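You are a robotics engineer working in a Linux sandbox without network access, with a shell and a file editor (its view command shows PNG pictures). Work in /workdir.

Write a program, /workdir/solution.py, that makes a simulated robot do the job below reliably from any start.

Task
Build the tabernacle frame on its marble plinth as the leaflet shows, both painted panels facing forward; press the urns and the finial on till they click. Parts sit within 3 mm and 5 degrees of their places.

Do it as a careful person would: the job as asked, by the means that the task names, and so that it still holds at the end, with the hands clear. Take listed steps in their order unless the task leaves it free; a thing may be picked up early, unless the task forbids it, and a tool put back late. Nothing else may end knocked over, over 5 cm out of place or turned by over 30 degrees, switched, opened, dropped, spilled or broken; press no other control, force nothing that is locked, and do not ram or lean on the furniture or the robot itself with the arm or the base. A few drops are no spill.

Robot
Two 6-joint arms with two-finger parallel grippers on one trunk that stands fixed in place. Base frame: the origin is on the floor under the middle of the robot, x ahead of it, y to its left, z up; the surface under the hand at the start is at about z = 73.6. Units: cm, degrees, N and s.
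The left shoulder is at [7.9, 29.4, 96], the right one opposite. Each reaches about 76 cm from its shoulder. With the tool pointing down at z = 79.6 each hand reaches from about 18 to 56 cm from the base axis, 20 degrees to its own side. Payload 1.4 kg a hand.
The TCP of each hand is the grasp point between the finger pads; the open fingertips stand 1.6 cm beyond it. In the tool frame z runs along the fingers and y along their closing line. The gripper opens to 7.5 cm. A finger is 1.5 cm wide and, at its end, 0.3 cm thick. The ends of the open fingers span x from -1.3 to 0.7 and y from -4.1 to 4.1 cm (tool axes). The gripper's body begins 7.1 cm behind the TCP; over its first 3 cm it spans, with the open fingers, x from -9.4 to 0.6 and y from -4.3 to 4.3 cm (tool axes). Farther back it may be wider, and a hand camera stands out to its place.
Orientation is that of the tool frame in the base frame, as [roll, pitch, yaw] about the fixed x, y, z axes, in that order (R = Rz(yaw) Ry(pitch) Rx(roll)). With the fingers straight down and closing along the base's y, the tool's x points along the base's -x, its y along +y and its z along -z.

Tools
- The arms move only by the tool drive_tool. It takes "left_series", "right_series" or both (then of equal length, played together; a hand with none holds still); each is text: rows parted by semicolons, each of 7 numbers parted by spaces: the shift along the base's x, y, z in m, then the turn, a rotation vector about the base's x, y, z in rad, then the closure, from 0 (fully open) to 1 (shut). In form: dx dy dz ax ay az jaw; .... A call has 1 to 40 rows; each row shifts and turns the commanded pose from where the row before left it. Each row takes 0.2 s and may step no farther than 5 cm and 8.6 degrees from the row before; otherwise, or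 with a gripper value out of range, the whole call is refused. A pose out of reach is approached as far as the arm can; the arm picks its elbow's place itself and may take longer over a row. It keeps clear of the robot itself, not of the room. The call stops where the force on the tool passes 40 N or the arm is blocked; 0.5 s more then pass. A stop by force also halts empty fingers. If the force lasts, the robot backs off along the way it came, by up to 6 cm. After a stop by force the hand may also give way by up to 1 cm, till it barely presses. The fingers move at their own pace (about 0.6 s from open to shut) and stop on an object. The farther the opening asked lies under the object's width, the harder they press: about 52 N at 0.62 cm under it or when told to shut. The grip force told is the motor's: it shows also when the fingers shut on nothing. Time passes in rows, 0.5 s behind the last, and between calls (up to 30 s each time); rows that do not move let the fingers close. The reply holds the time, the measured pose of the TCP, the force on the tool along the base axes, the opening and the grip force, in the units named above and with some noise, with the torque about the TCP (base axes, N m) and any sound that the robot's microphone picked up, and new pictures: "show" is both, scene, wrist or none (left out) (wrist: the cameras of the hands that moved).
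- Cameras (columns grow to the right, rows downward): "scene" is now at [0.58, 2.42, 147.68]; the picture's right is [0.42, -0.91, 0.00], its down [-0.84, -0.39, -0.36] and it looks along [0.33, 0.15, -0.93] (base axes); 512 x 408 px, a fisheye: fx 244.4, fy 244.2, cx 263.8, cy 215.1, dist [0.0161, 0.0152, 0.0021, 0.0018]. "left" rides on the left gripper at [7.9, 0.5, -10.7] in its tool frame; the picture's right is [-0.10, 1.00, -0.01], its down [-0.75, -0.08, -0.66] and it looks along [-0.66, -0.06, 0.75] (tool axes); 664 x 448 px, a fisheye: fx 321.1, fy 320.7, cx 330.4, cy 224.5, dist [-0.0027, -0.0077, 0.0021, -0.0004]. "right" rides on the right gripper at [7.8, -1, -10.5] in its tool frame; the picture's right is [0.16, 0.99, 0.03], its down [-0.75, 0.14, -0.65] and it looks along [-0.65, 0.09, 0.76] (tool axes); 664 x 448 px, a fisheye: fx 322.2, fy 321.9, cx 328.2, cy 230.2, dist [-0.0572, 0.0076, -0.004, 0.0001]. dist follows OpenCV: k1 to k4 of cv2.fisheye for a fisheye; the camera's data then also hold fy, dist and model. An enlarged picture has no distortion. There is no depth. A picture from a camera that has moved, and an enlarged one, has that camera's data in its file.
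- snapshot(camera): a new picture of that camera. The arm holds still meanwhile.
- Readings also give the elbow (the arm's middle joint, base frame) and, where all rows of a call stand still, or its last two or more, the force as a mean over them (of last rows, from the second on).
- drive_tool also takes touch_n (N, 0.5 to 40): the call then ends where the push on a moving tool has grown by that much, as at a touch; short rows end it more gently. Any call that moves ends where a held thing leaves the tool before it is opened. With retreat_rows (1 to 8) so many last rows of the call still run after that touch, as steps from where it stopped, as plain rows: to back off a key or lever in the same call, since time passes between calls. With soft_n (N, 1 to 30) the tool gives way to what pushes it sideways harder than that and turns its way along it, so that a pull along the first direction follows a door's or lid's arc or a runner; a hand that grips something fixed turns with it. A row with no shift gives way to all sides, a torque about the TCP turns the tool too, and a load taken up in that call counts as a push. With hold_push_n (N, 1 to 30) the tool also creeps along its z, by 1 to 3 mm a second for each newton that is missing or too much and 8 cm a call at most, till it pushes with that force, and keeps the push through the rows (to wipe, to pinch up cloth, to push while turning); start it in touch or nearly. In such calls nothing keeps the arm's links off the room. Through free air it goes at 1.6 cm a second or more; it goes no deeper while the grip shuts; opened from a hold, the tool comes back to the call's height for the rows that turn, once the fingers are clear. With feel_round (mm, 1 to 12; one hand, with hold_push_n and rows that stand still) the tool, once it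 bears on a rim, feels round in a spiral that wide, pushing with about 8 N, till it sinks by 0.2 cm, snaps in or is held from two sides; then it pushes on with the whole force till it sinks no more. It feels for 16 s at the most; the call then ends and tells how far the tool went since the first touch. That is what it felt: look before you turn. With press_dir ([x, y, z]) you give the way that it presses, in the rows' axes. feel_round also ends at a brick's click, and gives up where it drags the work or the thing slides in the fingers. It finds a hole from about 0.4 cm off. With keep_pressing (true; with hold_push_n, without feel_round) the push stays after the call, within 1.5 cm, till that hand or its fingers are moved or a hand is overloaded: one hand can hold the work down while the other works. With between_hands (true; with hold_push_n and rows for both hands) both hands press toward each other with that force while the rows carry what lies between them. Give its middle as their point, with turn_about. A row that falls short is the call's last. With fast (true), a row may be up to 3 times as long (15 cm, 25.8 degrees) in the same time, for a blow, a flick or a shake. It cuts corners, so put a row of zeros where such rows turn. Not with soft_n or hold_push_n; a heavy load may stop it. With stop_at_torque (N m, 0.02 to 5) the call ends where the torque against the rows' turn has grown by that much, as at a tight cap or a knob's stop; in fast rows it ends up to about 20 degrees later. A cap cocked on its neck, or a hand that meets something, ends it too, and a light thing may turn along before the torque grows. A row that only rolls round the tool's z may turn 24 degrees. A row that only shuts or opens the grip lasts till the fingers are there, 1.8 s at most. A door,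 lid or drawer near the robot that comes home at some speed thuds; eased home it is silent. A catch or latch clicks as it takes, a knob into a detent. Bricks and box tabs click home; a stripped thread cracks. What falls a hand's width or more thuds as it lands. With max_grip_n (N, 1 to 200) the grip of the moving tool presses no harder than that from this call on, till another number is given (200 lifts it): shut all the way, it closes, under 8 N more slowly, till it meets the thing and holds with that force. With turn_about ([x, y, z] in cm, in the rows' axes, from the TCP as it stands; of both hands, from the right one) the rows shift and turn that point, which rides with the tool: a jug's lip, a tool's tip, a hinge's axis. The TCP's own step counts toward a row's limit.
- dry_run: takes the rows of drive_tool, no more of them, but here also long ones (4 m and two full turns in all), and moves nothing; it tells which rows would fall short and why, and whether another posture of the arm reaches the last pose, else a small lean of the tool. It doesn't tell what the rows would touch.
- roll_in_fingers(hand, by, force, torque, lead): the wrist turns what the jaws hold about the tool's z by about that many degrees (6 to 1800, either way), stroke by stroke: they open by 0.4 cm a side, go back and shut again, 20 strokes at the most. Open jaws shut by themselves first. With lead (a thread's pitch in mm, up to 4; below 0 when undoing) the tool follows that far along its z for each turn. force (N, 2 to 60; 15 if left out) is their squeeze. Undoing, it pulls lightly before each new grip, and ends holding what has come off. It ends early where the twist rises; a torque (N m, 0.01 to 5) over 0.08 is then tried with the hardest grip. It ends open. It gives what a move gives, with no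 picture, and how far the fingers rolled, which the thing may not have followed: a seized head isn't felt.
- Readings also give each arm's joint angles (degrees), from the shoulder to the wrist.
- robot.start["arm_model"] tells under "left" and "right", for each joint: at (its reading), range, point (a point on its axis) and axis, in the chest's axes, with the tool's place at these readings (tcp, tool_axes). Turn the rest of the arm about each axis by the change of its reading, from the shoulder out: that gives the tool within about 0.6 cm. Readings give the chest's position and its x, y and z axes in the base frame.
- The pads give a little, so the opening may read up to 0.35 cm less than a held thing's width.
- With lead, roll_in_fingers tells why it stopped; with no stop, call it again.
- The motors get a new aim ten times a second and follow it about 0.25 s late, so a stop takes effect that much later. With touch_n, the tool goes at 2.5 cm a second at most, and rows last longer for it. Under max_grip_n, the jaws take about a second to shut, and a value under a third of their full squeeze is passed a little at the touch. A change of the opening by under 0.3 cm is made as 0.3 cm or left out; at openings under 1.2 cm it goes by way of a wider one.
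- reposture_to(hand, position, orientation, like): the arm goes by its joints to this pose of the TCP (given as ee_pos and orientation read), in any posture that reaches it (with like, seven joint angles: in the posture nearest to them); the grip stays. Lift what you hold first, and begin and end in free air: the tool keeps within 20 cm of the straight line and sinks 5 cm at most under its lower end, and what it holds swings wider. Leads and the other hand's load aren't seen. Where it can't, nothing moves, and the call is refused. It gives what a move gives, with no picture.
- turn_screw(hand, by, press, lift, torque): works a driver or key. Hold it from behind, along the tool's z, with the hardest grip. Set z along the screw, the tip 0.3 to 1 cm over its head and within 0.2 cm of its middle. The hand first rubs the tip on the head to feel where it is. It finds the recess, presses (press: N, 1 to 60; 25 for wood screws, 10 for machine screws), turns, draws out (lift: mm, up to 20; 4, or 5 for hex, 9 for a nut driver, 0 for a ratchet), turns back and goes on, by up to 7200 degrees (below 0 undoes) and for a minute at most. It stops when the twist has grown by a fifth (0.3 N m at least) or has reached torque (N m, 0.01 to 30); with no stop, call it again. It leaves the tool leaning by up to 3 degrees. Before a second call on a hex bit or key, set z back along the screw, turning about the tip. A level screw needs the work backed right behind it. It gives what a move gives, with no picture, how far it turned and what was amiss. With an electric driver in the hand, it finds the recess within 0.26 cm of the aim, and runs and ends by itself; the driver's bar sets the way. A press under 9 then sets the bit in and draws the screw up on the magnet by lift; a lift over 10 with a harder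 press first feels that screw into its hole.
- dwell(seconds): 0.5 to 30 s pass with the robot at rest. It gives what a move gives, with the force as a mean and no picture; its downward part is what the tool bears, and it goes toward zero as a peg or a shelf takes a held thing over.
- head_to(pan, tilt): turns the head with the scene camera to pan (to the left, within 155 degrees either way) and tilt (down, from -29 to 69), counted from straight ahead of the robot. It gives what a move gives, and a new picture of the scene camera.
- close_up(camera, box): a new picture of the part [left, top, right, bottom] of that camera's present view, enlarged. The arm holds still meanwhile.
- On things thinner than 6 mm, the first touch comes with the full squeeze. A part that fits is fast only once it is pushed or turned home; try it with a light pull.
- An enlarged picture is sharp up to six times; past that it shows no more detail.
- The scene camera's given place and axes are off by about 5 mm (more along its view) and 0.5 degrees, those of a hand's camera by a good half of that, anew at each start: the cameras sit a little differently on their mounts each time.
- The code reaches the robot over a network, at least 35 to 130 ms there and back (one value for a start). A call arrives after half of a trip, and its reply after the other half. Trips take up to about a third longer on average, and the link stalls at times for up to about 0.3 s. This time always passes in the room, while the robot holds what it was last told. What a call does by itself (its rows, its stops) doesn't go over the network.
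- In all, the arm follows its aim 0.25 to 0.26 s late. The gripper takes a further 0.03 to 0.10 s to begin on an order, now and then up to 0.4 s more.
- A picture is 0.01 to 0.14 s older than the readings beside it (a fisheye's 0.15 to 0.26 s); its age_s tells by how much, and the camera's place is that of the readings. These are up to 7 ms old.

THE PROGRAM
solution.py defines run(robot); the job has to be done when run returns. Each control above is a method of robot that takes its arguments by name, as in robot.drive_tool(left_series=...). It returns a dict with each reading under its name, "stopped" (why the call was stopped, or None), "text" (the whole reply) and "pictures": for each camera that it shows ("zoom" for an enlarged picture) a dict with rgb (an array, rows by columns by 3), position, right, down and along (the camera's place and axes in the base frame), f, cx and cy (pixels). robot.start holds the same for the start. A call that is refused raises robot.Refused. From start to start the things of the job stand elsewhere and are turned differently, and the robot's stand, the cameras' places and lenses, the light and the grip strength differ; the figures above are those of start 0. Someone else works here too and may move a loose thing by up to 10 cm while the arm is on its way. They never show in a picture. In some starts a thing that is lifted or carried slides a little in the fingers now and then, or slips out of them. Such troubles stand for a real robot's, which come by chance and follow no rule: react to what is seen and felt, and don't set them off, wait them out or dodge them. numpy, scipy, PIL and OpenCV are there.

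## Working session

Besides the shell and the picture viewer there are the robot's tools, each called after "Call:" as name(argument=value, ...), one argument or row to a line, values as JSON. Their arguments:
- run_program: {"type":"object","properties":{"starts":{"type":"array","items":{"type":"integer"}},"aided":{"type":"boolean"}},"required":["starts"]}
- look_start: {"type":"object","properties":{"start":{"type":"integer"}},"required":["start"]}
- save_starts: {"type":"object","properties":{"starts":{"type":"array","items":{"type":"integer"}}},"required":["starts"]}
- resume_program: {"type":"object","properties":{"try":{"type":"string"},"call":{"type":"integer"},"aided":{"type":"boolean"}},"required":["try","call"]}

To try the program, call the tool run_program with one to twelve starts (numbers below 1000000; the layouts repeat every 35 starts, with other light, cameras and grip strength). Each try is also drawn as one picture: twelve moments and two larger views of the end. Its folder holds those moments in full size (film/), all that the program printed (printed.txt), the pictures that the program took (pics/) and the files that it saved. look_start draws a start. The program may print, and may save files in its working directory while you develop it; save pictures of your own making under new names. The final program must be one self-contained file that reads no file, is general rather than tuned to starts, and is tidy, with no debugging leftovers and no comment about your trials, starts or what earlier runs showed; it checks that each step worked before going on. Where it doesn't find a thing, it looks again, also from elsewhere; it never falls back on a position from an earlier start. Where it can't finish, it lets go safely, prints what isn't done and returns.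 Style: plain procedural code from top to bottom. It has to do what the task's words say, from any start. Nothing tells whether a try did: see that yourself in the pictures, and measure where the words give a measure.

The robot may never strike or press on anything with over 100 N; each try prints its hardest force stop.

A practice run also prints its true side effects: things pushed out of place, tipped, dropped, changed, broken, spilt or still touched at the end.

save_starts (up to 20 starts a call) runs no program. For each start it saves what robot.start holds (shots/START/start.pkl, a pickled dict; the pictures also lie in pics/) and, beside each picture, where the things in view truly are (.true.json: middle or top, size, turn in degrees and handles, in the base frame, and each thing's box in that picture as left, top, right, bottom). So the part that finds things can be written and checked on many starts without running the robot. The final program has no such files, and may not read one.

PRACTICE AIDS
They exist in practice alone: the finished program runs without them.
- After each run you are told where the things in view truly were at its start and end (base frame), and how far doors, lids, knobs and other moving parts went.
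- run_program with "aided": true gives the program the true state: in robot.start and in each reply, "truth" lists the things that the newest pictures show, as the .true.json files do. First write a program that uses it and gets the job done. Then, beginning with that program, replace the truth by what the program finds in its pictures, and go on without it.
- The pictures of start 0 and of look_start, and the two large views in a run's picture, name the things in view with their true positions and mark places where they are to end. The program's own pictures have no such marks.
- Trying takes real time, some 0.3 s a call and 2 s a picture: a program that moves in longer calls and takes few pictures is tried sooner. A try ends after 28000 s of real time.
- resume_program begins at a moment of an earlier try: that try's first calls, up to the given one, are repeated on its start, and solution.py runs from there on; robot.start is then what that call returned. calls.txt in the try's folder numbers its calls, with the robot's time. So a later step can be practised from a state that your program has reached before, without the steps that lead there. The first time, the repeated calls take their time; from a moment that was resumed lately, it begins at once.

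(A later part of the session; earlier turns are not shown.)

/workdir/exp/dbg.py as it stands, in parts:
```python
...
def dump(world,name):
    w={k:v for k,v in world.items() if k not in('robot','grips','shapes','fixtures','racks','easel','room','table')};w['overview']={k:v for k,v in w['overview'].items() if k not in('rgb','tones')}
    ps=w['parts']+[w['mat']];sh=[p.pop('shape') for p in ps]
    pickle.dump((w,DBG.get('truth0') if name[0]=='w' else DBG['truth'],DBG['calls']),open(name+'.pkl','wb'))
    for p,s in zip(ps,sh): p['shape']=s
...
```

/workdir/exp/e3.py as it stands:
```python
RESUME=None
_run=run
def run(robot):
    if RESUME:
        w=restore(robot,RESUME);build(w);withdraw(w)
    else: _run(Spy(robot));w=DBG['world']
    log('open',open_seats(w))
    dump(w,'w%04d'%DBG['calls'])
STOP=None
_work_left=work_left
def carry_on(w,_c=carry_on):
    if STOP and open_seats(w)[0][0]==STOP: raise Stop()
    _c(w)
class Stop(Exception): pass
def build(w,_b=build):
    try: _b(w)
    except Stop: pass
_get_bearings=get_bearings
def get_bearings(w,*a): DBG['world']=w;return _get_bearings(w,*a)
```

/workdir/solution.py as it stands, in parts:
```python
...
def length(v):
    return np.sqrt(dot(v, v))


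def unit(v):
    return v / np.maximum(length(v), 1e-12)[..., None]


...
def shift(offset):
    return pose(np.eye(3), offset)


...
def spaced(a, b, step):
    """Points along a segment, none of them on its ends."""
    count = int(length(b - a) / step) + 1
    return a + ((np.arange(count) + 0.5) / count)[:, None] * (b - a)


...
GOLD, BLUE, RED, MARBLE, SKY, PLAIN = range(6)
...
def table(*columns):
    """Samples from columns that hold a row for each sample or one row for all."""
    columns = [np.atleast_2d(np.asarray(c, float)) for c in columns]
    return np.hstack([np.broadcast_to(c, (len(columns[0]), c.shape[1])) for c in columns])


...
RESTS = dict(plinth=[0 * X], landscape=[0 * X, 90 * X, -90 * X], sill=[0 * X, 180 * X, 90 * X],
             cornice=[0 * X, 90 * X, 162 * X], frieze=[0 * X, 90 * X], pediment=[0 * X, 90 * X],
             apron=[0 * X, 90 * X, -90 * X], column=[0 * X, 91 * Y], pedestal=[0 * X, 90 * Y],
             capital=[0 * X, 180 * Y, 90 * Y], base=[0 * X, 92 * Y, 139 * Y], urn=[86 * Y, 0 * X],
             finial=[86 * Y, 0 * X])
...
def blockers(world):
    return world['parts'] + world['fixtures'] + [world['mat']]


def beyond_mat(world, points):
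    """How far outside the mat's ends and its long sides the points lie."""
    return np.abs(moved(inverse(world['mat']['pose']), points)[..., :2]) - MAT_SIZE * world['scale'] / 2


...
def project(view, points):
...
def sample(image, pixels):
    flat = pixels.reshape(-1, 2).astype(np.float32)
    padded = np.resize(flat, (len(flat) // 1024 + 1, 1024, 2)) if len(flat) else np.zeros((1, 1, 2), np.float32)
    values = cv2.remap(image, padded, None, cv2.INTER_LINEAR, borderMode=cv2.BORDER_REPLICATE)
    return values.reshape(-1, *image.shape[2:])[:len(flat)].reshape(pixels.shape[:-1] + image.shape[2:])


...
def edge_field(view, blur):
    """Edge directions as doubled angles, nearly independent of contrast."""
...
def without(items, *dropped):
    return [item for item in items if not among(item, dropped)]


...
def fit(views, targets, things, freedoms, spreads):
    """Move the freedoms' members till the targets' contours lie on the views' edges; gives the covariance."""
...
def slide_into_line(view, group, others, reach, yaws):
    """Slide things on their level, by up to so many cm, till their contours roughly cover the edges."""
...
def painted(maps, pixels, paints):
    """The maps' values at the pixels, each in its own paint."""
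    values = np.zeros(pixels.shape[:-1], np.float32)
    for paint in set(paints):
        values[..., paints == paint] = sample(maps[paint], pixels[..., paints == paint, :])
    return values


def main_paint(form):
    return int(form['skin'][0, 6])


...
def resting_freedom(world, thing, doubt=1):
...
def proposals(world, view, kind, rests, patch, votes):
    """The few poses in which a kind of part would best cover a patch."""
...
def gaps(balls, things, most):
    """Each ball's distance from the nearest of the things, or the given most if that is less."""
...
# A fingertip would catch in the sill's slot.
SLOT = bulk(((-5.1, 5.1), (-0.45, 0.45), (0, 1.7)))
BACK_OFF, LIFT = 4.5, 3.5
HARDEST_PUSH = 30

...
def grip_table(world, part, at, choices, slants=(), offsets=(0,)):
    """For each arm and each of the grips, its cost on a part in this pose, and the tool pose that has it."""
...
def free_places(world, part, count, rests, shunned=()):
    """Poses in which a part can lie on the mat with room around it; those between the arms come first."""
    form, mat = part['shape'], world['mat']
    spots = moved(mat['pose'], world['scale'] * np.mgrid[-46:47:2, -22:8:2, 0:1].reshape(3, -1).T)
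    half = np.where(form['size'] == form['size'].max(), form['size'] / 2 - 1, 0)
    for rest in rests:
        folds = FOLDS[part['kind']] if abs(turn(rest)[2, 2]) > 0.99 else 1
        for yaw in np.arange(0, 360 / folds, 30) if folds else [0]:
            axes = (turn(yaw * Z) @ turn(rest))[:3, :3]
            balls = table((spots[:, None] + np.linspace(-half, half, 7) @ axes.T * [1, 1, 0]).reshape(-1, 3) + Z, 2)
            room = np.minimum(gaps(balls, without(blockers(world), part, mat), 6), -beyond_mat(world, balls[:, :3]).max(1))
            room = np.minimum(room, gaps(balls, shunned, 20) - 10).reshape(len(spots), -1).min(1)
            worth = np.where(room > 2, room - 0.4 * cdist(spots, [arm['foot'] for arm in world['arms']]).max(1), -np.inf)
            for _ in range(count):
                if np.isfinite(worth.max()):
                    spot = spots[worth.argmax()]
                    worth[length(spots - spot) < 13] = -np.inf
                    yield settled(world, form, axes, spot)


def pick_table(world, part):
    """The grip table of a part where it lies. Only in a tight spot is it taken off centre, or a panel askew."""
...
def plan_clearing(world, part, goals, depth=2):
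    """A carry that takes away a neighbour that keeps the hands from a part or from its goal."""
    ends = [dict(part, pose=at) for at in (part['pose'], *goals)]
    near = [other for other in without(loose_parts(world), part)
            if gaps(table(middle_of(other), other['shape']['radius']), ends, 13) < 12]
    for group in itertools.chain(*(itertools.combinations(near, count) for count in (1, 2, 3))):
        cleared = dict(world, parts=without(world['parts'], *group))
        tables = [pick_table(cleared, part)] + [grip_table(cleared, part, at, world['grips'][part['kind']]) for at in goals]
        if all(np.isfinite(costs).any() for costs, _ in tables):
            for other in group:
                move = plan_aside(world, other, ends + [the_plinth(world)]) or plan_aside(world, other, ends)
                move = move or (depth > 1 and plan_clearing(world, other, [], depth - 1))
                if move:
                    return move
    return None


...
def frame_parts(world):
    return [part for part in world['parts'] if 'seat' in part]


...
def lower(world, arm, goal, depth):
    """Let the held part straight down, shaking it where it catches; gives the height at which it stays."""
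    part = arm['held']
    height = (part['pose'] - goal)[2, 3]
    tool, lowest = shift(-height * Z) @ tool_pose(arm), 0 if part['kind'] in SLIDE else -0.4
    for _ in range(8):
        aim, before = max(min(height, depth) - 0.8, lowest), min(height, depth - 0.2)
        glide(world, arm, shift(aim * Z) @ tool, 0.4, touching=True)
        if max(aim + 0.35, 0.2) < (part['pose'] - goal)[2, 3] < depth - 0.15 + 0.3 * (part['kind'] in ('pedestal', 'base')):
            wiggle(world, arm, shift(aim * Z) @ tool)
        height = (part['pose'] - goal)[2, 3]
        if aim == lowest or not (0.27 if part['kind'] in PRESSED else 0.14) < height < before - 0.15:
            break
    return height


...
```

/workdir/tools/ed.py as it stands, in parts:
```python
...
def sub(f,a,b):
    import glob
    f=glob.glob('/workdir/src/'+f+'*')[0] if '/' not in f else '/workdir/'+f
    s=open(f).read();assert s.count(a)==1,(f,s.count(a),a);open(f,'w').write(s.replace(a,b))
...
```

View /workdir/v/a.png

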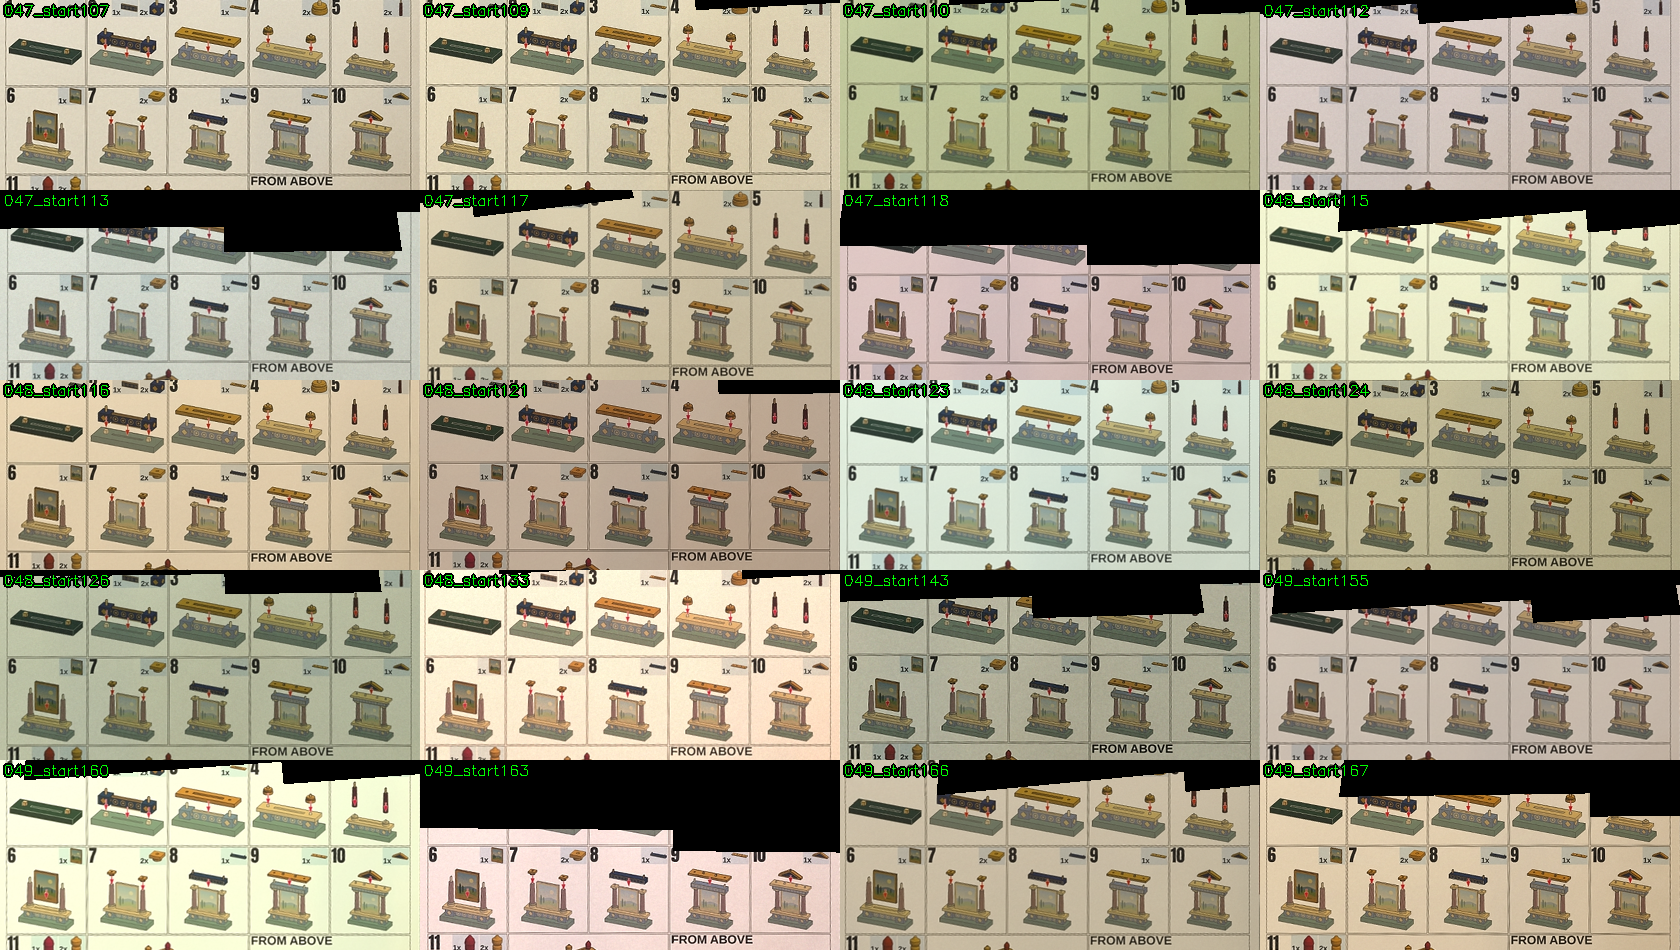

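```bash
cd /workdir; cat exp/dbg.py; ls tools; ls runs/049_start163/film | head -30; sed -n 1,78p src/25_kit.py
```

```text
# ---- development hooks (not part of the final program)
import pickle,time,traceback
np.set_printoptions(precision=2,suppress=True,linewidth=200)
LOG=open('log.txt','w');T0=time.time();DBG={'calls':0,'truth':None,'t':0,'world':None}
def log(*a): print('%4d %4.0fs'%(DBG['calls'],time.time()-T0),*a,file=LOG,flush=True)
class Spy:
    def __init__(s,r): s.r=r;s.start=r.start;s.Refused=r.Refused
    def __getattr__(s,n):
        f=getattr(s.r,n)
        def g(**k):
            o=f(**k);DBG['calls']+=1
            if o.get('truth'): DBG['truth']=o['truth']
            if n=='head_to': DBG['truth0']=o.get('truth');DBG['head']=o
            if n=='drive_tool':
                ex=[l for l in o['text'].split('\n') if l and not l.startswith(('t:','left_','right_','chest','head','left joints allow','right joints allow','truth','stops so far'))]
                DBG['text']=[l[:150] for l in o['text'].split('\n') if 'joints allow' in l] if DBG.get('verbose') else ''
                if ex or o['stopped']: log('   !',o['stopped'],[e[:200] for e in ex])
            return o
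        return g
def dump(world,name):
    w={k:v for k,v in world.items() if k not in('robot','grips','shapes','fixtures','racks','easel','room','table')};w['overview']={k:v for k,v in w['overview'].items() if k not in('rgb','tones')}
    ps=w['parts']+[w['mat']];sh=[p.pop('shape') for p in ps]
    pickle.dump((w,DBG.get('truth0') if name[0]=='w' else DBG['truth'],DBG['calls']),open(name+'.pkl','wb'))
    for p,s in zip(ps,sh): p['shape']=s
_locate_hand=locate_hand
def locate_hand(world,arm,picture,ignored=()):
    DBG['world']=world
    if 'grips' in world: dump(world,'k%04d'%DBG['calls'])
    arm['trim']=np.eye(4);q=solve_joints(arm,camera_pose(picture)@inverse(arm['mount']))[0];E=true_links(arm,q)[-1]@true_mount(arm)
    v=_locate_hand(world,arm,picture,ignored)
    log('  look',arm['name'],q.round(),'m%.2f'%v['matched'],'d%.2f a%.2f'%(length(eye_of(v)-E[:3,3]),length(turn_between(E,v['camera']['pose']))))
    return v
_mosaic=mosaic
def mosaic(tiles,*k):
    if 'tiles' not in DBG: DBG['tiles']=1;pickle.dump((DBG['head'],tiles),open('survey.pkl','wb'))
    return _mosaic(tiles,*k)
def restore(robot,path):
    w,DBG['truth0'],DBG['calls']=pickle.load(open('/workdir/runs/'+path+'.pkl','rb'))
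    w['robot']=Spy(robot);w.setdefault('ghosts',[]);w.setdefault('unsure',False);w.setdefault('failures',[]);furnish(w);w['grips']={k:grips(k,w['shapes'][k],w['scale'],np.array([7.9,0,-10.6])) for k in PINCHES};DBG['world']=w;DBG['tiles']=1
    for a in w['arms']: read_arm(a,robot.start);a['aim']=a['read'];a.setdefault('pressed',None)
    return w
def shot(view,things,name):
    if isinstance(view,list): return [shot(v,things,name+'_s'*k) for k,v in enumerate(view)]
    im=np.ascontiguousarray(np.clip(view['rgb']-30,0,255).astype(np.uint8)[...,::-1])
    for t in things:
        p,_,w,_=seen_contour(view,t,blockers(DBG['world']))
        for u,k in zip(project(view,p),w): cv2.circle(im,tuple(np.round(u*8).astype(int)),4,(0,255,0) if k>.5 else (255,0,255),-1,cv2.LINE_AA,3)
    cv2.imwrite('o%04d_%s.jpg'%(DBG['calls'],name),im[::-1,::-1] if view['dist'] is not None else im)
_see_held=see_held
def see_held(world,arm,view,*a):
    p=arm['held'];h=p['in_hand'];m=-1
    try: m=_see_held(world,arm,view,*a)
    finally: d=p['in_hand']@inverse(h);log('  held',p['kind'],'m%.2f'%m,d[:3,3],turn_between(np.eye(4),d),'w',arm['width'])
    return m
def truth_of(kind):
    return [(t['centre'],t['yaw'],t['tilt'],t['foot_top_z']) for t in DBG['truth'] or [] if kind in t['name']]
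_pick_up=pick_up
def pick_up(w,mv):
    log('==',mv['part']['kind'],'%.0f'%mv['cost'],mv['arm']['name'],mv['final'],'w%.1f tilt %.0f %.0f'%(mv['width'],angle(mv['tool'][:3,2],-Z),angle((mv['place']@mv['grip'])[:3,2],-Z)));return _pick_up(w,mv)
_advance=advance
def advance(w,seat):
    dump(w,'w%04d'%DBG['calls']);log('dump',seat[0]);return _advance(w,seat)
import builtins
def print(*a,**k):
    if 'file' not in k:
        log('>>',*a)
        if isinstance(a[-1],ValueError): log('>> CRASH',traceback.format_exc())
    else: builtins.print(*a,**k)
_find_parts=find_parts
def find_parts(w,view):
    n=len(w['parts']);m=missing_kinds(w);_find_parts(w,view)
    log('  find',m if len(m)<6 else len(m),[(p['kind'],round(float(p['score']),2),round(angle(p['pose'][:3,2],Z))) for p in w['parts'][n:]][-6:],'missing',missing_kinds(w));shot(view,w['parts'],'find')
_press_home=press_home
def press_home(w,p):
    dump(w,'w%04d'%DBG['calls']);log('dump press',p['kind']);return _press_home(w,p)
_drive=drive
def drive(w,arm,readings,touching=False,**o):
    a0=arm['aim']
    try: return _drive(w,arm,readings,touching,**o)
    finally: log('      d',arm['name'][0],'T' if touching else 'F',len(readings),(readings[-1]-a0)[:3,3],'miss',(arm['read']-readings[-1])[:3,3],'%.1f'%length(turn_between(readings[-1],arm['read'])),arm['force'].round(),arm['joints'].round(),DBG.get('text',''))
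allplan.sh
allreal.py
allreal.sh
armfit.py
ba.py
bav.py
build.py
crop.py
dev.py
dims.py
e.py
ed.py
errfit.py
ext.py
firsts.py
gap.py
heldset.py
heldstat.py
hov.py
lay.py
leaf.py
lg.sh
mkworlds.py
mont.py
offs.py
outstat.py
panelplan.py
pics.py
play.py
pressstat.py
refind.py
rel.py
relook.py
relstat.py
replay.py
resid.py
rp.sh
seatstat.py
slants.py
slants2.py
sol.py
sum.py
t.py
t1.py
t2.py
tfind.py
theld.py
tplan.py
tr.py
why.py
why2.py
x.sh
zoomfit.py
00_0s.png
01_64s.png
02_112s.png
03_179s.png
04_263s.png
05_374s.png
06_591s.png
07_812s.png
08_1062s.png
09_1242s.png
10_1460s.png
11_1685s.png

# ---------------------------------------------------------------- the kit
# Nominal sizes. Each part's origin is the middle of its foot, x runs along the frame, -y is the front.

ENDS = (-1, 1)
SPAN, URN_SPAN, TENON_SPAN, HOLE = 7.5, 8.3, 3.4, 0.44


def peg(foot, top, x=0.0):
    return turned([(0.4, foot), (0.4, top - 0.265), (0.245, top)], PLAIN, x)


def painting(wide, forward, foot, top, paint):
    corners = [(-wide / 2, -forward, foot), (wide / 2, -forward, foot), (wide / 2, -forward, top), (-wide / 2, -forward, top)]
    return piece(patches=marking(corners, -Y, paint)['patches'])


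def kit_pieces():
    gable = [(6.4, 0), (6.4, 0.7), (1.05, 3.6), (-1.05, 3.6), (-6.4, 0.7), (-6.4, 0)]
    field = [(4.72, 0.63), (0.3, 2.95), (-0.3, 2.95), (-4.72, 0.63)]
    return {
        'plinth': [block(22, 7.5, 0, 2, MARBLE, 0.05), marking(rectangle(10.94, 0.87, 2), Z)]
        + [block(1.25, 1.25, 2, 3.2, PLAIN, 0.12, end * SPAN) for end in ENDS],
        'landscape': [block(10.6, 1, 0, 13.1, GOLD, 0.05), painting(9.6, 0.5, 2.5, 12.6, PLAIN),
                      painting(8.6, 0.5, 10.2, 12.2, SKY)],
        'sill': [block(20.6, 5.2, 0, 1.2, GOLD, 0.1), marking(rectangle(10.84, 1.19, 1.2), Z)]
        + [bore(HOLE, 1.2, end * SPAN) for end in ENDS] + [bore(HOLE, 0, end * SPAN, -1) for end in ENDS],
        'cornice': [block(21.4, 5.6, 0, 1, GOLD, 0.1)]
        + [block(0.8, 0.8, 1, 1.8, PLAIN, 0.12, end * TENON_SPAN) for end in ENDS]
        + [bore(HOLE, 1, end * URN_SPAN) for end in ENDS] + [bore(HOLE, 0, end * URN_SPAN, -1) for end in ENDS],
        'frieze': [block(19, 3.8, 0, 2.2, BLUE, 0.1)] + [peg(2.2, 4.1, end * URN_SPAN) for end in ENDS]
        + [bore(HOLE, 0, end * SPAN, -1) for end in ENDS] + [painting(19, end * 1.9, 0, 2.2, PLAIN) for end in ENDS],
        'pediment': [prism([(x, 1.2, z) for x, z in gable], -2.4 * Y, GOLD, 0.08), peg(3.6, 4.5)]
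        + [marking([(x, end * 1.21, z) for x, z in field], end * Y, BLUE) for end in ENDS],
        'apron': [block(10.8, 0.8, 0, 3.55, GOLD, 0.05), painting(10.4, 0.4, 0.2, 3.35, BLUE)],
        'column': [turned([(1.06, 0), (0.92, 9.2)], RED), peg(9.2, 11.7), bore(HOLE, 0, up=-1)],
        'pedestal': [block(3.8, 3.8, 0, 3, BLUE, 0.1), peg(3, 5)]
        + [marking([1.91 * n + 1.5 * Z + 1.15 * v for v in (Z, np.cross(Z, n), -Z, np.cross(n, Z))], n, GOLD)
           for n in compass(4)],
        'capital': [turned([(1.03, 0), (1.03, 0.82)], GOLD), block(3, 3, 0.82, 1.6, GOLD, 0.08),
                    bore(HOLE, 1.6), bore(HOLE, 0, up=-1)],
        'base': [turned([(1.52, 0), (1.52, 0.77), (1.3, 0.91), (1.42, 1.23), (1.28, 1.6)], GOLD), peg(1.6, 2.5),
                 bore(HOLE, 0, up=-1)],
        'urn': [turned([(1.04, 0), (1.04, 0.91), (0.85, 1.2), (1.19, 1.9), (1.19, 2.58), (0.69, 2.89), (0.27, 3.5)],
                       GOLD), bore(0.4, 0, up=-1)],
        'finial': [turned([(0.91, 0), (0.91, 0.97), (1, 1.4), (0.86, 2.09), (0.19, 2.97)], RED), bore(0.4, 0, up=-1)],
    }


# How many there are of each kind, and in how many turns about z it looks the same (0: round).
COUNT = dict(plinth=1, landscape=1, sill=1, cornice=1, frieze=1, pediment=1, apron=1,
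             column=2, pedestal=2, capital=2, base=2, urn=2, finial=1)
FOLDS = dict(plinth=2, landscape=1, sill=2, cornice=2, frieze=2, pediment=2, apron=1,
             column=0, pedestal=4, capital=4, base=0, urn=0, finial=0)

# The turns from upright in which each kind can rest, the likeliest first.
RESTS = dict(plinth=[0 * X], landscape=[0 * X, 90 * X, -90 * X], sill=[0 * X, 180 * X, 90 * X],
             cornice=[0 * X, 90 * X, 162 * X], frieze=[0 * X, 90 * X], pediment=[0 * X, 90 * X],
             apron=[0 * X, 90 * X, -90 * X], column=[0 * X, 91 * Y], pedestal=[0 * X, 90 * Y],
             capital=[0 * X, 180 * Y, 90 * Y], base=[0 * X, 92 * Y, 139 * Y], urn=[86 * Y, 0 * X],
             finial=[86 * Y, 0 * X])

MAT_SIZE, MAT_THICKNESS, MAT_BORDER = np.array([105.7, 53.7]), 0.83, 0.5


def mat_pieces():
    racks = [block(1.31, 0.74, 0, high, PLAIN, 0, x + i * span, y + j * gap)
             for x, y, span, gap, high in ((0, 3.03, 4, 0.84, 1), (32.95, 3.52, 3.8, 0.93, 1.6))
             for i in ENDS for j in ENDS]
    studs = [block(0.6, 0.6, 0, 0.65, PLAIN, 0.15, x, -4.73) for x in (27.47, 34.45)]
    border = marking(rectangle(*MAT_SIZE - 2 * MAT_BORDER, 0), Z)
    return [block(*MAT_SIZE, -MAT_THICKNESS, 0, PLAIN), border], racks + studs


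def bulk(*boxes):
    """A shape that only hides and collides, from boxes given by their ranges in x, y and z."""
    return shape([piece([np.array(list(itertools.product(*box)), float) for box in boxes])])
```

```bash
cd /workdir && cat tools/ed.py tools/build.py; awk 'length>120 && $0 !~ /^ *(log|shot)\(/ {print FILENAME":"FNR": "$0}' src/*.py
```

```text
import re
def sub(f,a,b):
    import glob
    f=glob.glob('/workdir/src/'+f+'*')[0] if '/' not in f else '/workdir/'+f
    s=open(f).read();assert s.count(a)==1,(f,s.count(a),a);open(f,'w').write(s.replace(a,b))
def fn(name,new):
    """replace a top-level function in src"""
    import glob
    for f in glob.glob('/workdir/src/*.py'):
        s=open(f).read();m=re.search(r'^def %s\(.*?(?=\n\n\n|\Z)'%name,s,re.S|re.M)
        if m:
            t=s[:m.start()]+new.strip('\n')+s[m.end():] if new.strip() else s[:m.start()]+s[m.end():].lstrip('\n')
            open(f,'w').write(t.rstrip('\n')+'\n');return
    raise KeyError(name)
import glob,sys,re
def source(extra=()):
    s='\n'.join(open(f).read().rstrip('\n')+'\n' for f in sorted(glob.glob('/workdir/src/*.py')))
    if not extra: s=re.sub(r'^ *(log|shot)\(.*\n','',s,flags=re.M)
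    for e in extra: s+='\n\n'+open(e).read()
    return s
if __name__=='__main__':
    open('/workdir/solution.py','w').write(source(sys.argv[1:]))
    open('/workdir/tools/sol.py','w').write(source())
src/25_kit.py:14:     corners = [(-wide / 2, -forward, foot), (wide / 2, -forward, foot), (wide / 2, -forward, top), (-wide / 2, -forward, top)]
src/30_camera.py:204:     scores = np.einsum('snk,nk->s', sample(edge_field(view, blur), pixels + shifts[:, None]), doubled * weights[:, None])
src/50_find.py:11:     line = np.vstack([table(spaced(a, b, 1), np.cross(unit(b - a), Z)) for a, b in zip(corners, np.roll(corners, -1, 0))])
src/50_find.py:27:     ridges = np.minimum(cv2.morphologyEx(view['tones'] @ np.float32([1.5, 0, 1]), cv2.MORPH_TOPHAT, np.ones((15, 15))), 0.15)
src/50_find.py:177:                       - 0.6 * sample(votes[main_paint(form)], project(view, beside[::len(beside) // 40 + 1]) + shifts).mean(1))
src/50_find.py:179:         found += [entry for k, entry in enumerate(ring) if entry[0] >= max(ring[k - 1][0], ring[(k + 1) % len(ring)][0], 0.45)]
src/50_find.py:198:                     slide_into_line(view, [thing], known, reach, np.linspace(-1, 1, 7) * min(90 / form['size'].max(), 24))
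src/50_find.py:199:                 fit(views, [thing], known + [thing], [resting_freedom(world, thing)], (0.1, 0.3, 0.25, 0.15, 0.07, 0.04))
src/80_plan.py:131:     for offset, *counts in itertools.product(offsets, *(range(-6 // len(slants), 6 // len(slants) + 1) for _ in slants)):
src/80_plan.py:164:             room = np.minimum(gaps(balls, without(blockers(world), part, mat), 6), -beyond_mat(world, balls[:, :3]).max(1))
src/80_plan.py:166:             worth = np.where(room > 2, room - 0.4 * cdist(spots, [arm['foot'] for arm in world['arms']]).max(1), -np.inf)
src/80_plan.py:234:         tables = [pick_table(cleared, part)] + [grip_table(cleared, part, at, world['grips'][part['kind']]) for at in goals]
src/80_plan.py:251:             now, then = (pick_table(dict(world, parts=frame_parts(world) + more), part)[0].min() for more in ([], frame))
src/85_skill.py:20:     """Find how the part sits in the fingers, and how well its edges fit; the less expected a pose, the better it must fit."""
src/85_skill.py:134:     targets = np.array([shift(height * Z + back * unit(arm['foot'] - start[:3, 3])) @ start for back in (0, 0.5, 1, 2, 3)])
src/85_skill.py:152:         if max(aim + 0.35, 0.2) < (part['pose'] - goal)[2, 3] < depth - 0.15 + 0.3 * (part['kind'] in ('pedestal', 'base')):
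src/85_skill.py:245:     """How well the pictures show a part that was let go, and whether it then sits on its seat, not perched or leaning."""
```

```bash
cd /workdir && cat src/50_find.py; sed -n 196,210p src/30_camera.py
```

```text
# ---------------------------------------------------------------- finding things

HUES = {GOLD: (76, 32), BLUE: (250, 28), RED: (30, 22), MARBLE: (186, 30), SKY: (220, 50)}
GOOD_MATCH = 0.5


def fit_border(view, ridges, at, scale, reach):
    """The mat's pose in which the middle of its border runs along the brightest ridges within reach."""
    corners = rectangle(*(MAT_SIZE - MAT_BORDER) * scale, 0)
    line = np.vstack([table(spaced(a, b, 1), np.cross(unit(b - a), Z)) for a, b in zip(corners, np.roll(corners, -1, 0))])
    pixels = project(view, moved(at, line[:, None, :3] + np.arange(-reach, reach, 0.05)[:, None] * line[:, None, 3:]))
    crests = ndimage.gaussian_filter(sample(ridges, pixels), (1, 4)).argmax(1)
    sights = sight_lines(view, pixels[np.arange(len(line)), crests])

    def misses(change):
        to_mat = inverse(at @ shift(change[:3]) @ turn(change[3:]))
        eye, ways = moved(to_mat, eye_of(view)), sights @ to_mat[:3, :3].T
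        return dot(eye - ways * eye[2] / ways[:, 2:] - line[:, :3], line[:, 3:])

    change = least_squares(misses, np.zeros(6), loss='cauchy', f_scale=reach / 10).x
    return at @ shift(change[:3]) @ turn(change[3:])


def find_mat(world, view, level):
    """Find the mat by its pale border, taking it to lie at that height, and the table's end on its right."""
    ridges = np.minimum(cv2.morphologyEx(view['tones'] @ np.float32([1.5, 0, 1]), cv2.MORPH_TOPHAT, np.ones((15, 15))), 0.15)
    step = 0.3
    lines = np.arange(-85, 85, step), np.arange(-55, 55, step)
    grid = np.dstack(np.meshgrid(*lines, [0]))
    tried = []
    for yaw in np.arange(-115, -65, 0.7):
        frame = shift([52, 0, level]) @ turn(yaw * Z)
        seen = sample(ridges, project(view, moved(frame, grid)))
        sums = [seen.sum(k) for k in range(2)]
        sums = [row - np.convolve(row, np.ones(15) / 15, 'same') for row in sums]
        for scale in np.arange(0.86, 1.1, 0.0025):
            apart = np.round((MAT_SIZE - MAT_BORDER) * scale / step).astype(int)
            pairs = [np.sqrt(np.maximum(row[n:], 0) * np.maximum(row[:-n], 0)) for row, n in zip(sums, apart)]
            middle = [line[pair.argmax()] + n * step / 2 for line, pair, n in zip(lines, pairs, apart)]
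            tried.append((sum(map(np.max, pairs)), scale, frame @ shift([*middle, 0])))
    _, world['scale'], at = best(tried)
    mat = world['mat'] = {'pose': at, 'shape': shape(mat_pieces()[0], world['scale'])}
    for reach in (2.5, 1):
        mat['pose'] = fit_border(view, ridges, mat['pose'], world['scale'], reach)
    fit([view], [mat], [], [freedom([mat], at[:3, 3], 1, [0.5, 0.5, 1])], (0.1, 0.1, 0.07, 0.05))
    move_along([mat, view['camera']], turn(np.degrees(np.cross(mat['pose'][:3, 2], Z)), eye_of(view)))
    across = MAT_SIZE[0] / 2 + np.arange(1, 30, 0.5)
    strip = np.dstack(np.meshgrid(across, np.arange(-22, 22), [-MAT_THICKNESS])) * world['scale']
    hues = np.median(sample(view['tones'], project(view, moved(mat['pose'], strip))), 0)[:, 1:]
    world['wall'] = across[np.append(length(hues[:-1] - hues[0]) > 0.1, True).argmax()]
    furnish(world)
    return agreement([view], [mat], world['fixtures'])[0] > 0.4


def paint_maps(world, view):
    """For each paint, how much each pixel looks like it; the mat's grey is the reference."""
    if 'paints' not in view:
        pixels = np.dstack(np.meshgrid(*(np.arange(1.5, n, 4) for n in view['size'])))
        points = on_level(view, pixels, world['mat']['pose'][2, 3])
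        outside, hues = beyond_mat(world, points).max(-1), sample(view['tones'], pixels)[..., 1:]

        def bare(where):
            some = slice(None, None, where.sum() // 2000 + 1)
            return hues[where][some][visible(view, points[where][some], blockers(world))]

        on_mat, on_table = bare(outside < -2), bare((outside > -0.5) & (outside < 3))
        if len(on_mat) > 100:
            view['camera']['grey'][:] = np.median(on_mat, 0)
        grey = view['camera']['grey']
        off_mat = cv2.resize(outside.astype(np.float32), view['size']) > -1
        maps = []
        for direction, width in map(np.radians, HUES.values()):
            axes = np.float32([[np.cos(direction), np.sin(direction)], [-np.sin(direction), np.cos(direction)]])
            along, across = np.moveaxis((view['tones'][..., 1:] - grey) @ axes.T, -1, 0)
            table_tint = np.percentile((on_table - grey) @ axes[0], 90) if len(on_table) > 50 else 0.3 * axes[0, 1]
            least = np.where(off_mat, np.float32(np.clip(table_tint + 0.04, 0.05, 0.42)), np.float32(0.05))
            maps.append(np.clip((along - least) / 0.08, 0, 1)
                        * np.clip((along * float(np.tan(width)) - np.abs(across)) / 0.05 + 0.5, 0, 1))
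        view['paints'] = maps
    return view['paints']


def painted(maps, pixels, paints):
    """The maps' values at the pixels, each in its own paint."""
    values = np.zeros(pixels.shape[:-1], np.float32)
    for paint in set(paints):
        values[..., paints == paint] = sample(maps[paint], pixels[..., paints == paint, :])
    return values


def main_paint(form):
    return int(form['skin'][0, 6])


def fringe(view, points, ways_out):
    """Points just outside an outline."""
    apart = 0.15 + 3 * length(points - eye_of(view)) / view['focal'][0]
    return (points + apart[:, None] * ways_out)[length(ways_out) > 0.5]


def likeness(world, views, thing, others):
    """From 0 to 1: how well the views bear out a thing's pose, by its edges and paints."""
    things, inside, around = others + [thing], [], []
    for view in views:
        maps = paint_maps(world, view)
        points, paints = seen_skin(view, thing, things)
        inside.append(painted(maps, project(view, points), paints))
        points, _, _, ways_out = seen_contour(view, thing, things)
        beside = on_level(view, project(view, fringe(view, points, ways_out)), world['mat']['pose'][2, 3] + 0.05)
        around.append(sample(maps[main_paint(thing['shape'])], project(view, beside[visible(view, beside, things)])))
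    inside, around = np.concatenate(inside), np.concatenate(around)
    matched, shown = agreement(views, [thing], things)
    filled, spilt = (inside.sum() + 0.5) / (len(inside) + 1), around.sum() / (len(around) + 5)
    return matched * shown / (shown + 3) * np.sqrt(filled) * (1 - spilt)


def blobs(world, view):
    """Patches of paint that the known things leave unexplained, and maps that count for and against each paint."""
    maps, step, known = paint_maps(world, view), 3, world['parts'] + world['fixtures']
    some = np.max([m[1::step, 1::step] for m in maps], 0) > 0.5
    pixels = np.argwhere(some)[:, ::-1] * step + 1
    points = on_level(view, pixels, world['mat']['pose'][2, 3] - MAT_THICKNESS)
    explained = np.zeros(some.shape, np.uint8)
    explained[some] = ~in_frame(view, pixels) | hidden(eye_of(view), points, known, view['balls'])
    explained = cv2.dilate(explained, np.ones((3, 3)))
    some[some] = beyond_mat(world, points).max(1) < 10
    some = ndimage.binary_fill_holes(ndimage.binary_opening(some & (explained == 0), np.ones((2, 2))))
    labels, count = ndimage.label(some)
    cells = np.argwhere(some)
    patches = [cells[labels[some] == k + 1, ::-1] * step - 0.5 for k in range(count)]
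    weight = 1 - cv2.resize(explained.astype(np.float32), view['size'])
    return patches, [(2 * m - 1) * weight for m in maps]


def on_edge(world, place):
    return -0.6 < beyond_mat(world, place).max() < 1.8


def stances(world, kind, rests, place):
    """For each way of resting at a place, the orientations through a full turn."""
    form, mat = world['shapes'][kind], world['mat']['pose']
    side = beyond_mat(world, place).argmax()
    outward = mat[:3, side] * np.sign((place - mat[:3, 3]) @ mat[:3, side])
    for rest, tilt in itertools.product(rests, (0, 15, 30) if on_edge(world, place) else (0,)):
        folds = FOLDS[kind] if abs(turn(rest)[2, 2]) > 0.99 else 1
        radius = length(moved(turn(rest), form['corners'] - form['middle'])[:, :2]).max()
        yaws = np.linspace(0, 360 / folds, int(8 * radius / folds) + 2, endpoint=False) if folds else [0]
        yield [(turn(tilt * np.cross(Z, outward)) @ turn(yaw * Z) @ turn(rest))[:3, :3] for yaw in yaws]


def resting_freedom(world, thing, doubt=1):
    middle, shifts, turns = middle_of(thing), [0.7, 0.7, 0.003], [0.01, 0.01, 12]
    if moved(thing['pose'], thing['shape']['corners'])[:, 2].min() > world['mat']['pose'][2, 3] + 0.8:
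        shifts, turns = [0.4, 0.4, 0.2], [3, 3, 8]
    elif on_edge(world, middle):
        shifts, turns = [0.7, 0.7, 0.1], [5, 5, 12]
    return freedom([thing], middle, doubt * np.array(shifts), doubt * np.array(turns))


def proposals(world, view, kind, rests, patch, votes):
    """The few poses in which a kind of part would best cover a patch."""
    form, level, centre = world['shapes'][kind], world['mat']['pose'][2, 3], patch.mean(0)
    shifts = (patch - centre)[np.random.default_rng(0).permutation(len(patch))[:700], None]
    open_view, found = dict(view, balls=np.zeros((0, 4))), []
    for turns in stances(world, kind, rests, on_level(view, centre, level + 0.8)):
        ring = []
        for axes in turns:
            height = level - ((form['corners'] - form['middle']) @ axes[2]).min()
            thing = {'shape': form, 'pose': pose(axes, on_level(view, centre, height) - axes @ form['middle'])}
            points, paints = seen_skin(open_view, thing, [])
            rims, _, _, ways_out = contour(thing, eye_of(view))
            beside = fringe(view, rims, ways_out)
            beside = beside[~hidden(eye_of(view), 2 * beside - eye_of(view), [thing], open_view['balls'])]
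            some = np.random.default_rng(0).permutation(len(points))[:60]
            scores = (painted(votes, project(view, points[some]) + shifts, paints[some]).sum(1) / max(len(some), 10)
                      - 0.6 * sample(votes[main_paint(form)], project(view, beside[::len(beside) // 40 + 1]) + shifts).mean(1))
            ring.append((scores.max(), axes, centre + shifts[scores.argmax(), 0], height))
        found += [entry for k, entry in enumerate(ring) if entry[0] >= max(ring[k - 1][0], ring[(k + 1) % len(ring)][0], 0.45)]
    for _, axes, pixel, height in sorted(found, key=lambda entry: -entry[0])[:2 + len(rests) + len(found) // 4]:
        thing = {'kind': kind, 'shape': form}
        for _ in range(2):
            thing['pose'] = settled(world, form, axes, on_level(view, pixel, height))
            height = middle_of(thing)[2]
        yield thing


def best_match(world, views, kinds, known, patch, votes, any_rest):
    """The part, of these kinds, that explains a patch of the first view best."""
    view, matches = views[0], [{'score': 0}]
    far = length(on_level(view, patch.mean(0), world['mat']['pose'][2, 3]) - eye_of(view))
    for kind in kinds:
        form = world['shapes'][kind]
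        area = (sample(votes[main_paint(form)], patch) > 0).sum() * (3 * far / view['focal'][0]) ** 2
        if area > 0.2 * form['size'].max() * min(form['size'][:2]):
            for thing in proposals(world, view, kind, RESTS[kind][:None if any_rest else 1], patch, votes):
                for reach in (6, 0.9) if main_paint(form) == MARBLE else (0.9,):
                    slide_into_line(view, [thing], known, reach, np.linspace(-1, 1, 7) * min(90 / form['size'].max(), 24))
                fit(views, [thing], known + [thing], [resting_freedom(world, thing)], (0.1, 0.3, 0.25, 0.15, 0.07, 0.04))
                matches.append(dict(thing, score=likeness(world, views, thing, known)))
    return max(matches, key=lambda match: match['score'])


def missing_kinds(world):
    return [kind for kind, count in COUNT.items() if sum(part['kind'] == kind for part in world['parts']) < count]


def find_parts(world, view):
    """Add to the world what the view shows of the missing parts, the surest and likeliest first."""
    any_rest = False
    while missing_kinds(world):
        count, (patches, votes) = len(world['parts']), blobs(world, view)
        matches = [best_match(world, [view], missing_kinds(world), blockers(world), patch, votes, any_rest)
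                   for patch in patches]
        matches = sorted((m for m in matches if m['score'] > GOOD_MATCH), key=lambda match: -match['score'])
        for match in matches:
            apart = gaps(table(middle_of(match), 0), world['parts'], 1)[0] > 0
            if apart and match['score'] > matches[0]['score'] - 0.2 and match['kind'] in missing_kinds(world):
                world['parts'].append(match)
        if len(world['parts']) == count:
            if any_rest:
                return
            any_rest = True

def best_shift(view, found, blur, reach):
    """How well a contour covers the edges when best shifted, by up to so many pixels, and that shift."""
    points, tangents, weights = (column[::len(column) // 300 + 1] for column in found[:3])
    pixels, normals = pixel_normals(view, points, tangents)
    doubled = np.stack([normals[:, 0] ** 2 - normals[:, 1] ** 2, 2 * normals[:, 0] * normals[:, 1]], 1)
    count = int(reach / blur) + 1
    shifts = blur * np.mgrid[-count:count + 1, -count:count + 1].reshape(2, -1).T
    scores = np.einsum('snk,nk->s', sample(edge_field(view, blur), pixels + shifts[:, None]), doubled * weights[:, None])
    scores = scores / (weights.sum() + 5) - 1e-4 * length(shifts)
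    return scores.max(), shifts[scores.argmax()]


def best(entries):
    return max(entries, key=lambda entry: entry[0])
```

```bash
cd /workdir && rm -rf src_bak049; cp -r src src_bak049; cd tools && cat > e.py <<'E'
from ed import *
sub('25',"    corners = [(-wide / 2, -forward, foot), (wide / 2, -forward, foot), (wide / 2, -forward, top), (-wide / 2, -forward, top)]",
"    corners = [(end * wide / 2, -forward, z) for end, z in ((-1, foot), (1, foot), (1, top), (-1, top))]")
sub('30',"""    scores = np.einsum('snk,nk->s', sample(edge_field(view, blur), pixels + shifts[:, None]), doubled * weights[:, None])
    scores = scores / (weights.sum() + 5) - 1e-4 * length(shifts)""",
"""    edges = sample(edge_field(view, blur), pixels + shifts[:, None])
    scores = np.einsum('snk,nk->s', edges, doubled * weights[:, None]) / (weights.sum() + 5) - 1e-4 * length(shifts)""")
sub('50',"""    line = np.vstack([table(spaced(a, b, 1), np.cross(unit(b - a), Z)) for a, b in zip(corners, np.roll(corners, -1, 0))])""",
"""    sides = zip(corners, np.roll(corners, -1, 0))
    line = np.vstack([table(spaced(a, b, 1), np.cross(unit(b - a), Z)) for a, b in sides])""")
sub('50',"""    ridges = np.minimum(cv2.morphologyEx(view['tones'] @ np.float32([1.5, 0, 1]), cv2.MORPH_TOPHAT, np.ones((15, 15))), 0.15)""",
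"""    paleness = view['tones'] @ np.float32([1.5, 0, 1])
    ridges = np.minimum(cv2.morphologyEx(paleness, cv2.MORPH_TOPHAT, np.ones((15, 15))), 0.15)""")
sub('50',"""            scores = (painted(votes, project(view, points[some]) + shifts, paints[some]).sum(1) / max(len(some), 10)
                      - 0.6 * sample(votes[main_paint(form)], project(view, beside[::len(beside) // 40 + 1]) + shifts).mean(1))
""","""            inside = painted(votes, project(view, points[some]) + shifts, paints[some])
            around = sample(votes[main_paint(form)], project(view, beside[::len(beside) // 40 + 1]) + shifts)
            scores = inside.sum(1) / max(len(some), 10) - 0.6 * around.mean(1)
""")
sub('50',"""        found += [entry for k, entry in enumerate(ring) if entry[0] >= max(ring[k - 1][0], ring[(k + 1) % len(ring)][0], 0.45)]""",
"""        found += [entry for k, entry in enumerate(ring)
                  if entry[0] >= max(ring[k - 1][0], ring[(k + 1) % len(ring)][0], 0.45)]""")
sub('50',"""            for thing in proposals(world, view, kind, RESTS[kind][:None if any_rest else 1], patch, votes):
                for reach in (6, 0.9) if main_paint(form) == MARBLE else (0.9,):
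                    slide_into_line(view, [thing], known, reach, np.linspace(-1, 1, 7) * min(90 / form['size'].max(), 24))
                fit(views, [thing], known + [thing], [resting_freedom(world, thing)], (0.1, 0.3, 0.25, 0.15, 0.07, 0.04))
""","""            yaws = np.linspace(-1, 1, 7) * min(90 / form['size'].max(), 24)
            for thing in proposals(world, view, kind, RESTS[kind][:None if any_rest else 1], patch, votes):
                for reach in (6, 0.9) if main_paint(form) == MARBLE else (0.9,):
                    slide_into_line(view, [thing], known, reach, yaws)
                free = resting_freedom(world, thing)
                fit(views, [thing], known + [thing], [free], (0.1, 0.3, 0.25, 0.15, 0.07, 0.04))
""")
sub('80',"""    for offset, *counts in itertools.product(offsets, *(range(-6 // len(slants), 6 // len(slants) + 1) for _ in slants)):""",
"""    steps = [range(-6 // len(slants), 6 // len(slants) + 1) for _ in slants]
    for offset, *counts in itertools.product(offsets, *steps):""")
sub('80',"""            room = np.minimum(gaps(balls, without(blockers(world), part, mat), 6), -beyond_mat(world, balls[:, :3]).max(1))""",
"""            room = np.minimum(gaps(balls, others, 6), -beyond_mat(world, balls[:, :3]).max(1))""")
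sub('80',"""room - 0.4 * cdist(spots, [arm['foot'] for arm in world['arms']]).max(1), -np.inf)""","""room - 0.4 * reach, -np.inf)""")
sub('80',"""    half = np.where(form['size'] == form['size'].max(), form['size'] / 2 - 1, 0)
""","""    half = np.where(form['size'] == form['size'].max(), form['size'] / 2 - 1, 0)
    others, reach = without(blockers(world), part, mat), cdist(spots, [arm['foot'] for arm in world['arms']]).max(1)
""")
sub('80',"""        tables = [pick_table(cleared, part)] + [grip_table(cleared, part, at, world['grips'][part['kind']]) for at in goals]""",
"""        tables = [pick_table(cleared, part)] + [grip_table(cleared, part, at, choices) for at in goals]""")
sub('80',"""    ends = [dict(part, pose=at) for at in (part['pose'], *goals)]
""","""    choices, ends = world['grips'][part['kind']], [dict(part, pose=at) for at in (part['pose'], *goals)]
""")
sub('80',"""            now, then = (pick_table(dict(world, parts=frame_parts(world) + more), part)[0].min() for more in ([], frame))""",
"""            now, then = (pick_table(dict(world, parts=frame_parts(world) + more), part)[0].min()
                         for more in ([], frame))""")
sub('80',"""(0, 1.7)))
BACK_OFF""","""(0, 1.7)))

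BACK_OFF""")
sub('85','''    """Find how the part sits in the fingers, and how well its edges fit; the less expected a pose, the better it must fit."""''',
'''    """Find how the part sits in the fingers, and give how well its edges fit; an unexpected pose must fit better."""''')
sub('85',"""    targets = np.array([shift(height * Z + back * unit(arm['foot'] - start[:3, 3])) @ start for back in (0, 0.5, 1, 2, 3)])""",
"""    inward = unit(arm['foot'] - start[:3, 3])
    targets = np.array([shift(height * Z + back * inward) @ start for back in (0, 0.5, 1, 2, 3)])""")
sub('85',"""        if max(aim + 0.35, 0.2) < (part['pose'] - goal)[2, 3] < depth - 0.15 + 0.3 * (part['kind'] in ('pedestal', 'base')):""",
"""        if max(aim + 0.35, 0.2) < (part['pose'] - goal)[2, 3] < entered:""")
sub('85',"""    for _ in range(8):
        aim, before""","""    entered = depth - 0.15 + 0.3 * (part['kind'] in ('pedestal', 'base'))
    for _ in range(8):
        aim, before""")
sub('85','''"""How well the pictures show a part that was let go, and whether it then sits on its seat, not perched or leaning."""''',
'''"""How well the pictures show a part that was let go, and whether it sits on its seat, not perched or leaning."""''')
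sub('exp/dbg.py',"            if o.get('truth'): DBG['truth']=o['truth']\n","""            if o.get('truth'):
                DBG['truth']=o['truth']
                with open('truth.pkl','ab') as T: pickle.dump((DBG['calls'],n,o['truth']),T)
""")
E
python e.py; cd ..; python tools/build.py; awk 'length>120' solution.py; python -m pyflakes solution.py 2>&1 | head; python -c "import solution"; python tools/build.py exp/dbg.py exp/e3.py; grep -n truth src/*.py
```

```text
python3.13: No module named pyflakes
```

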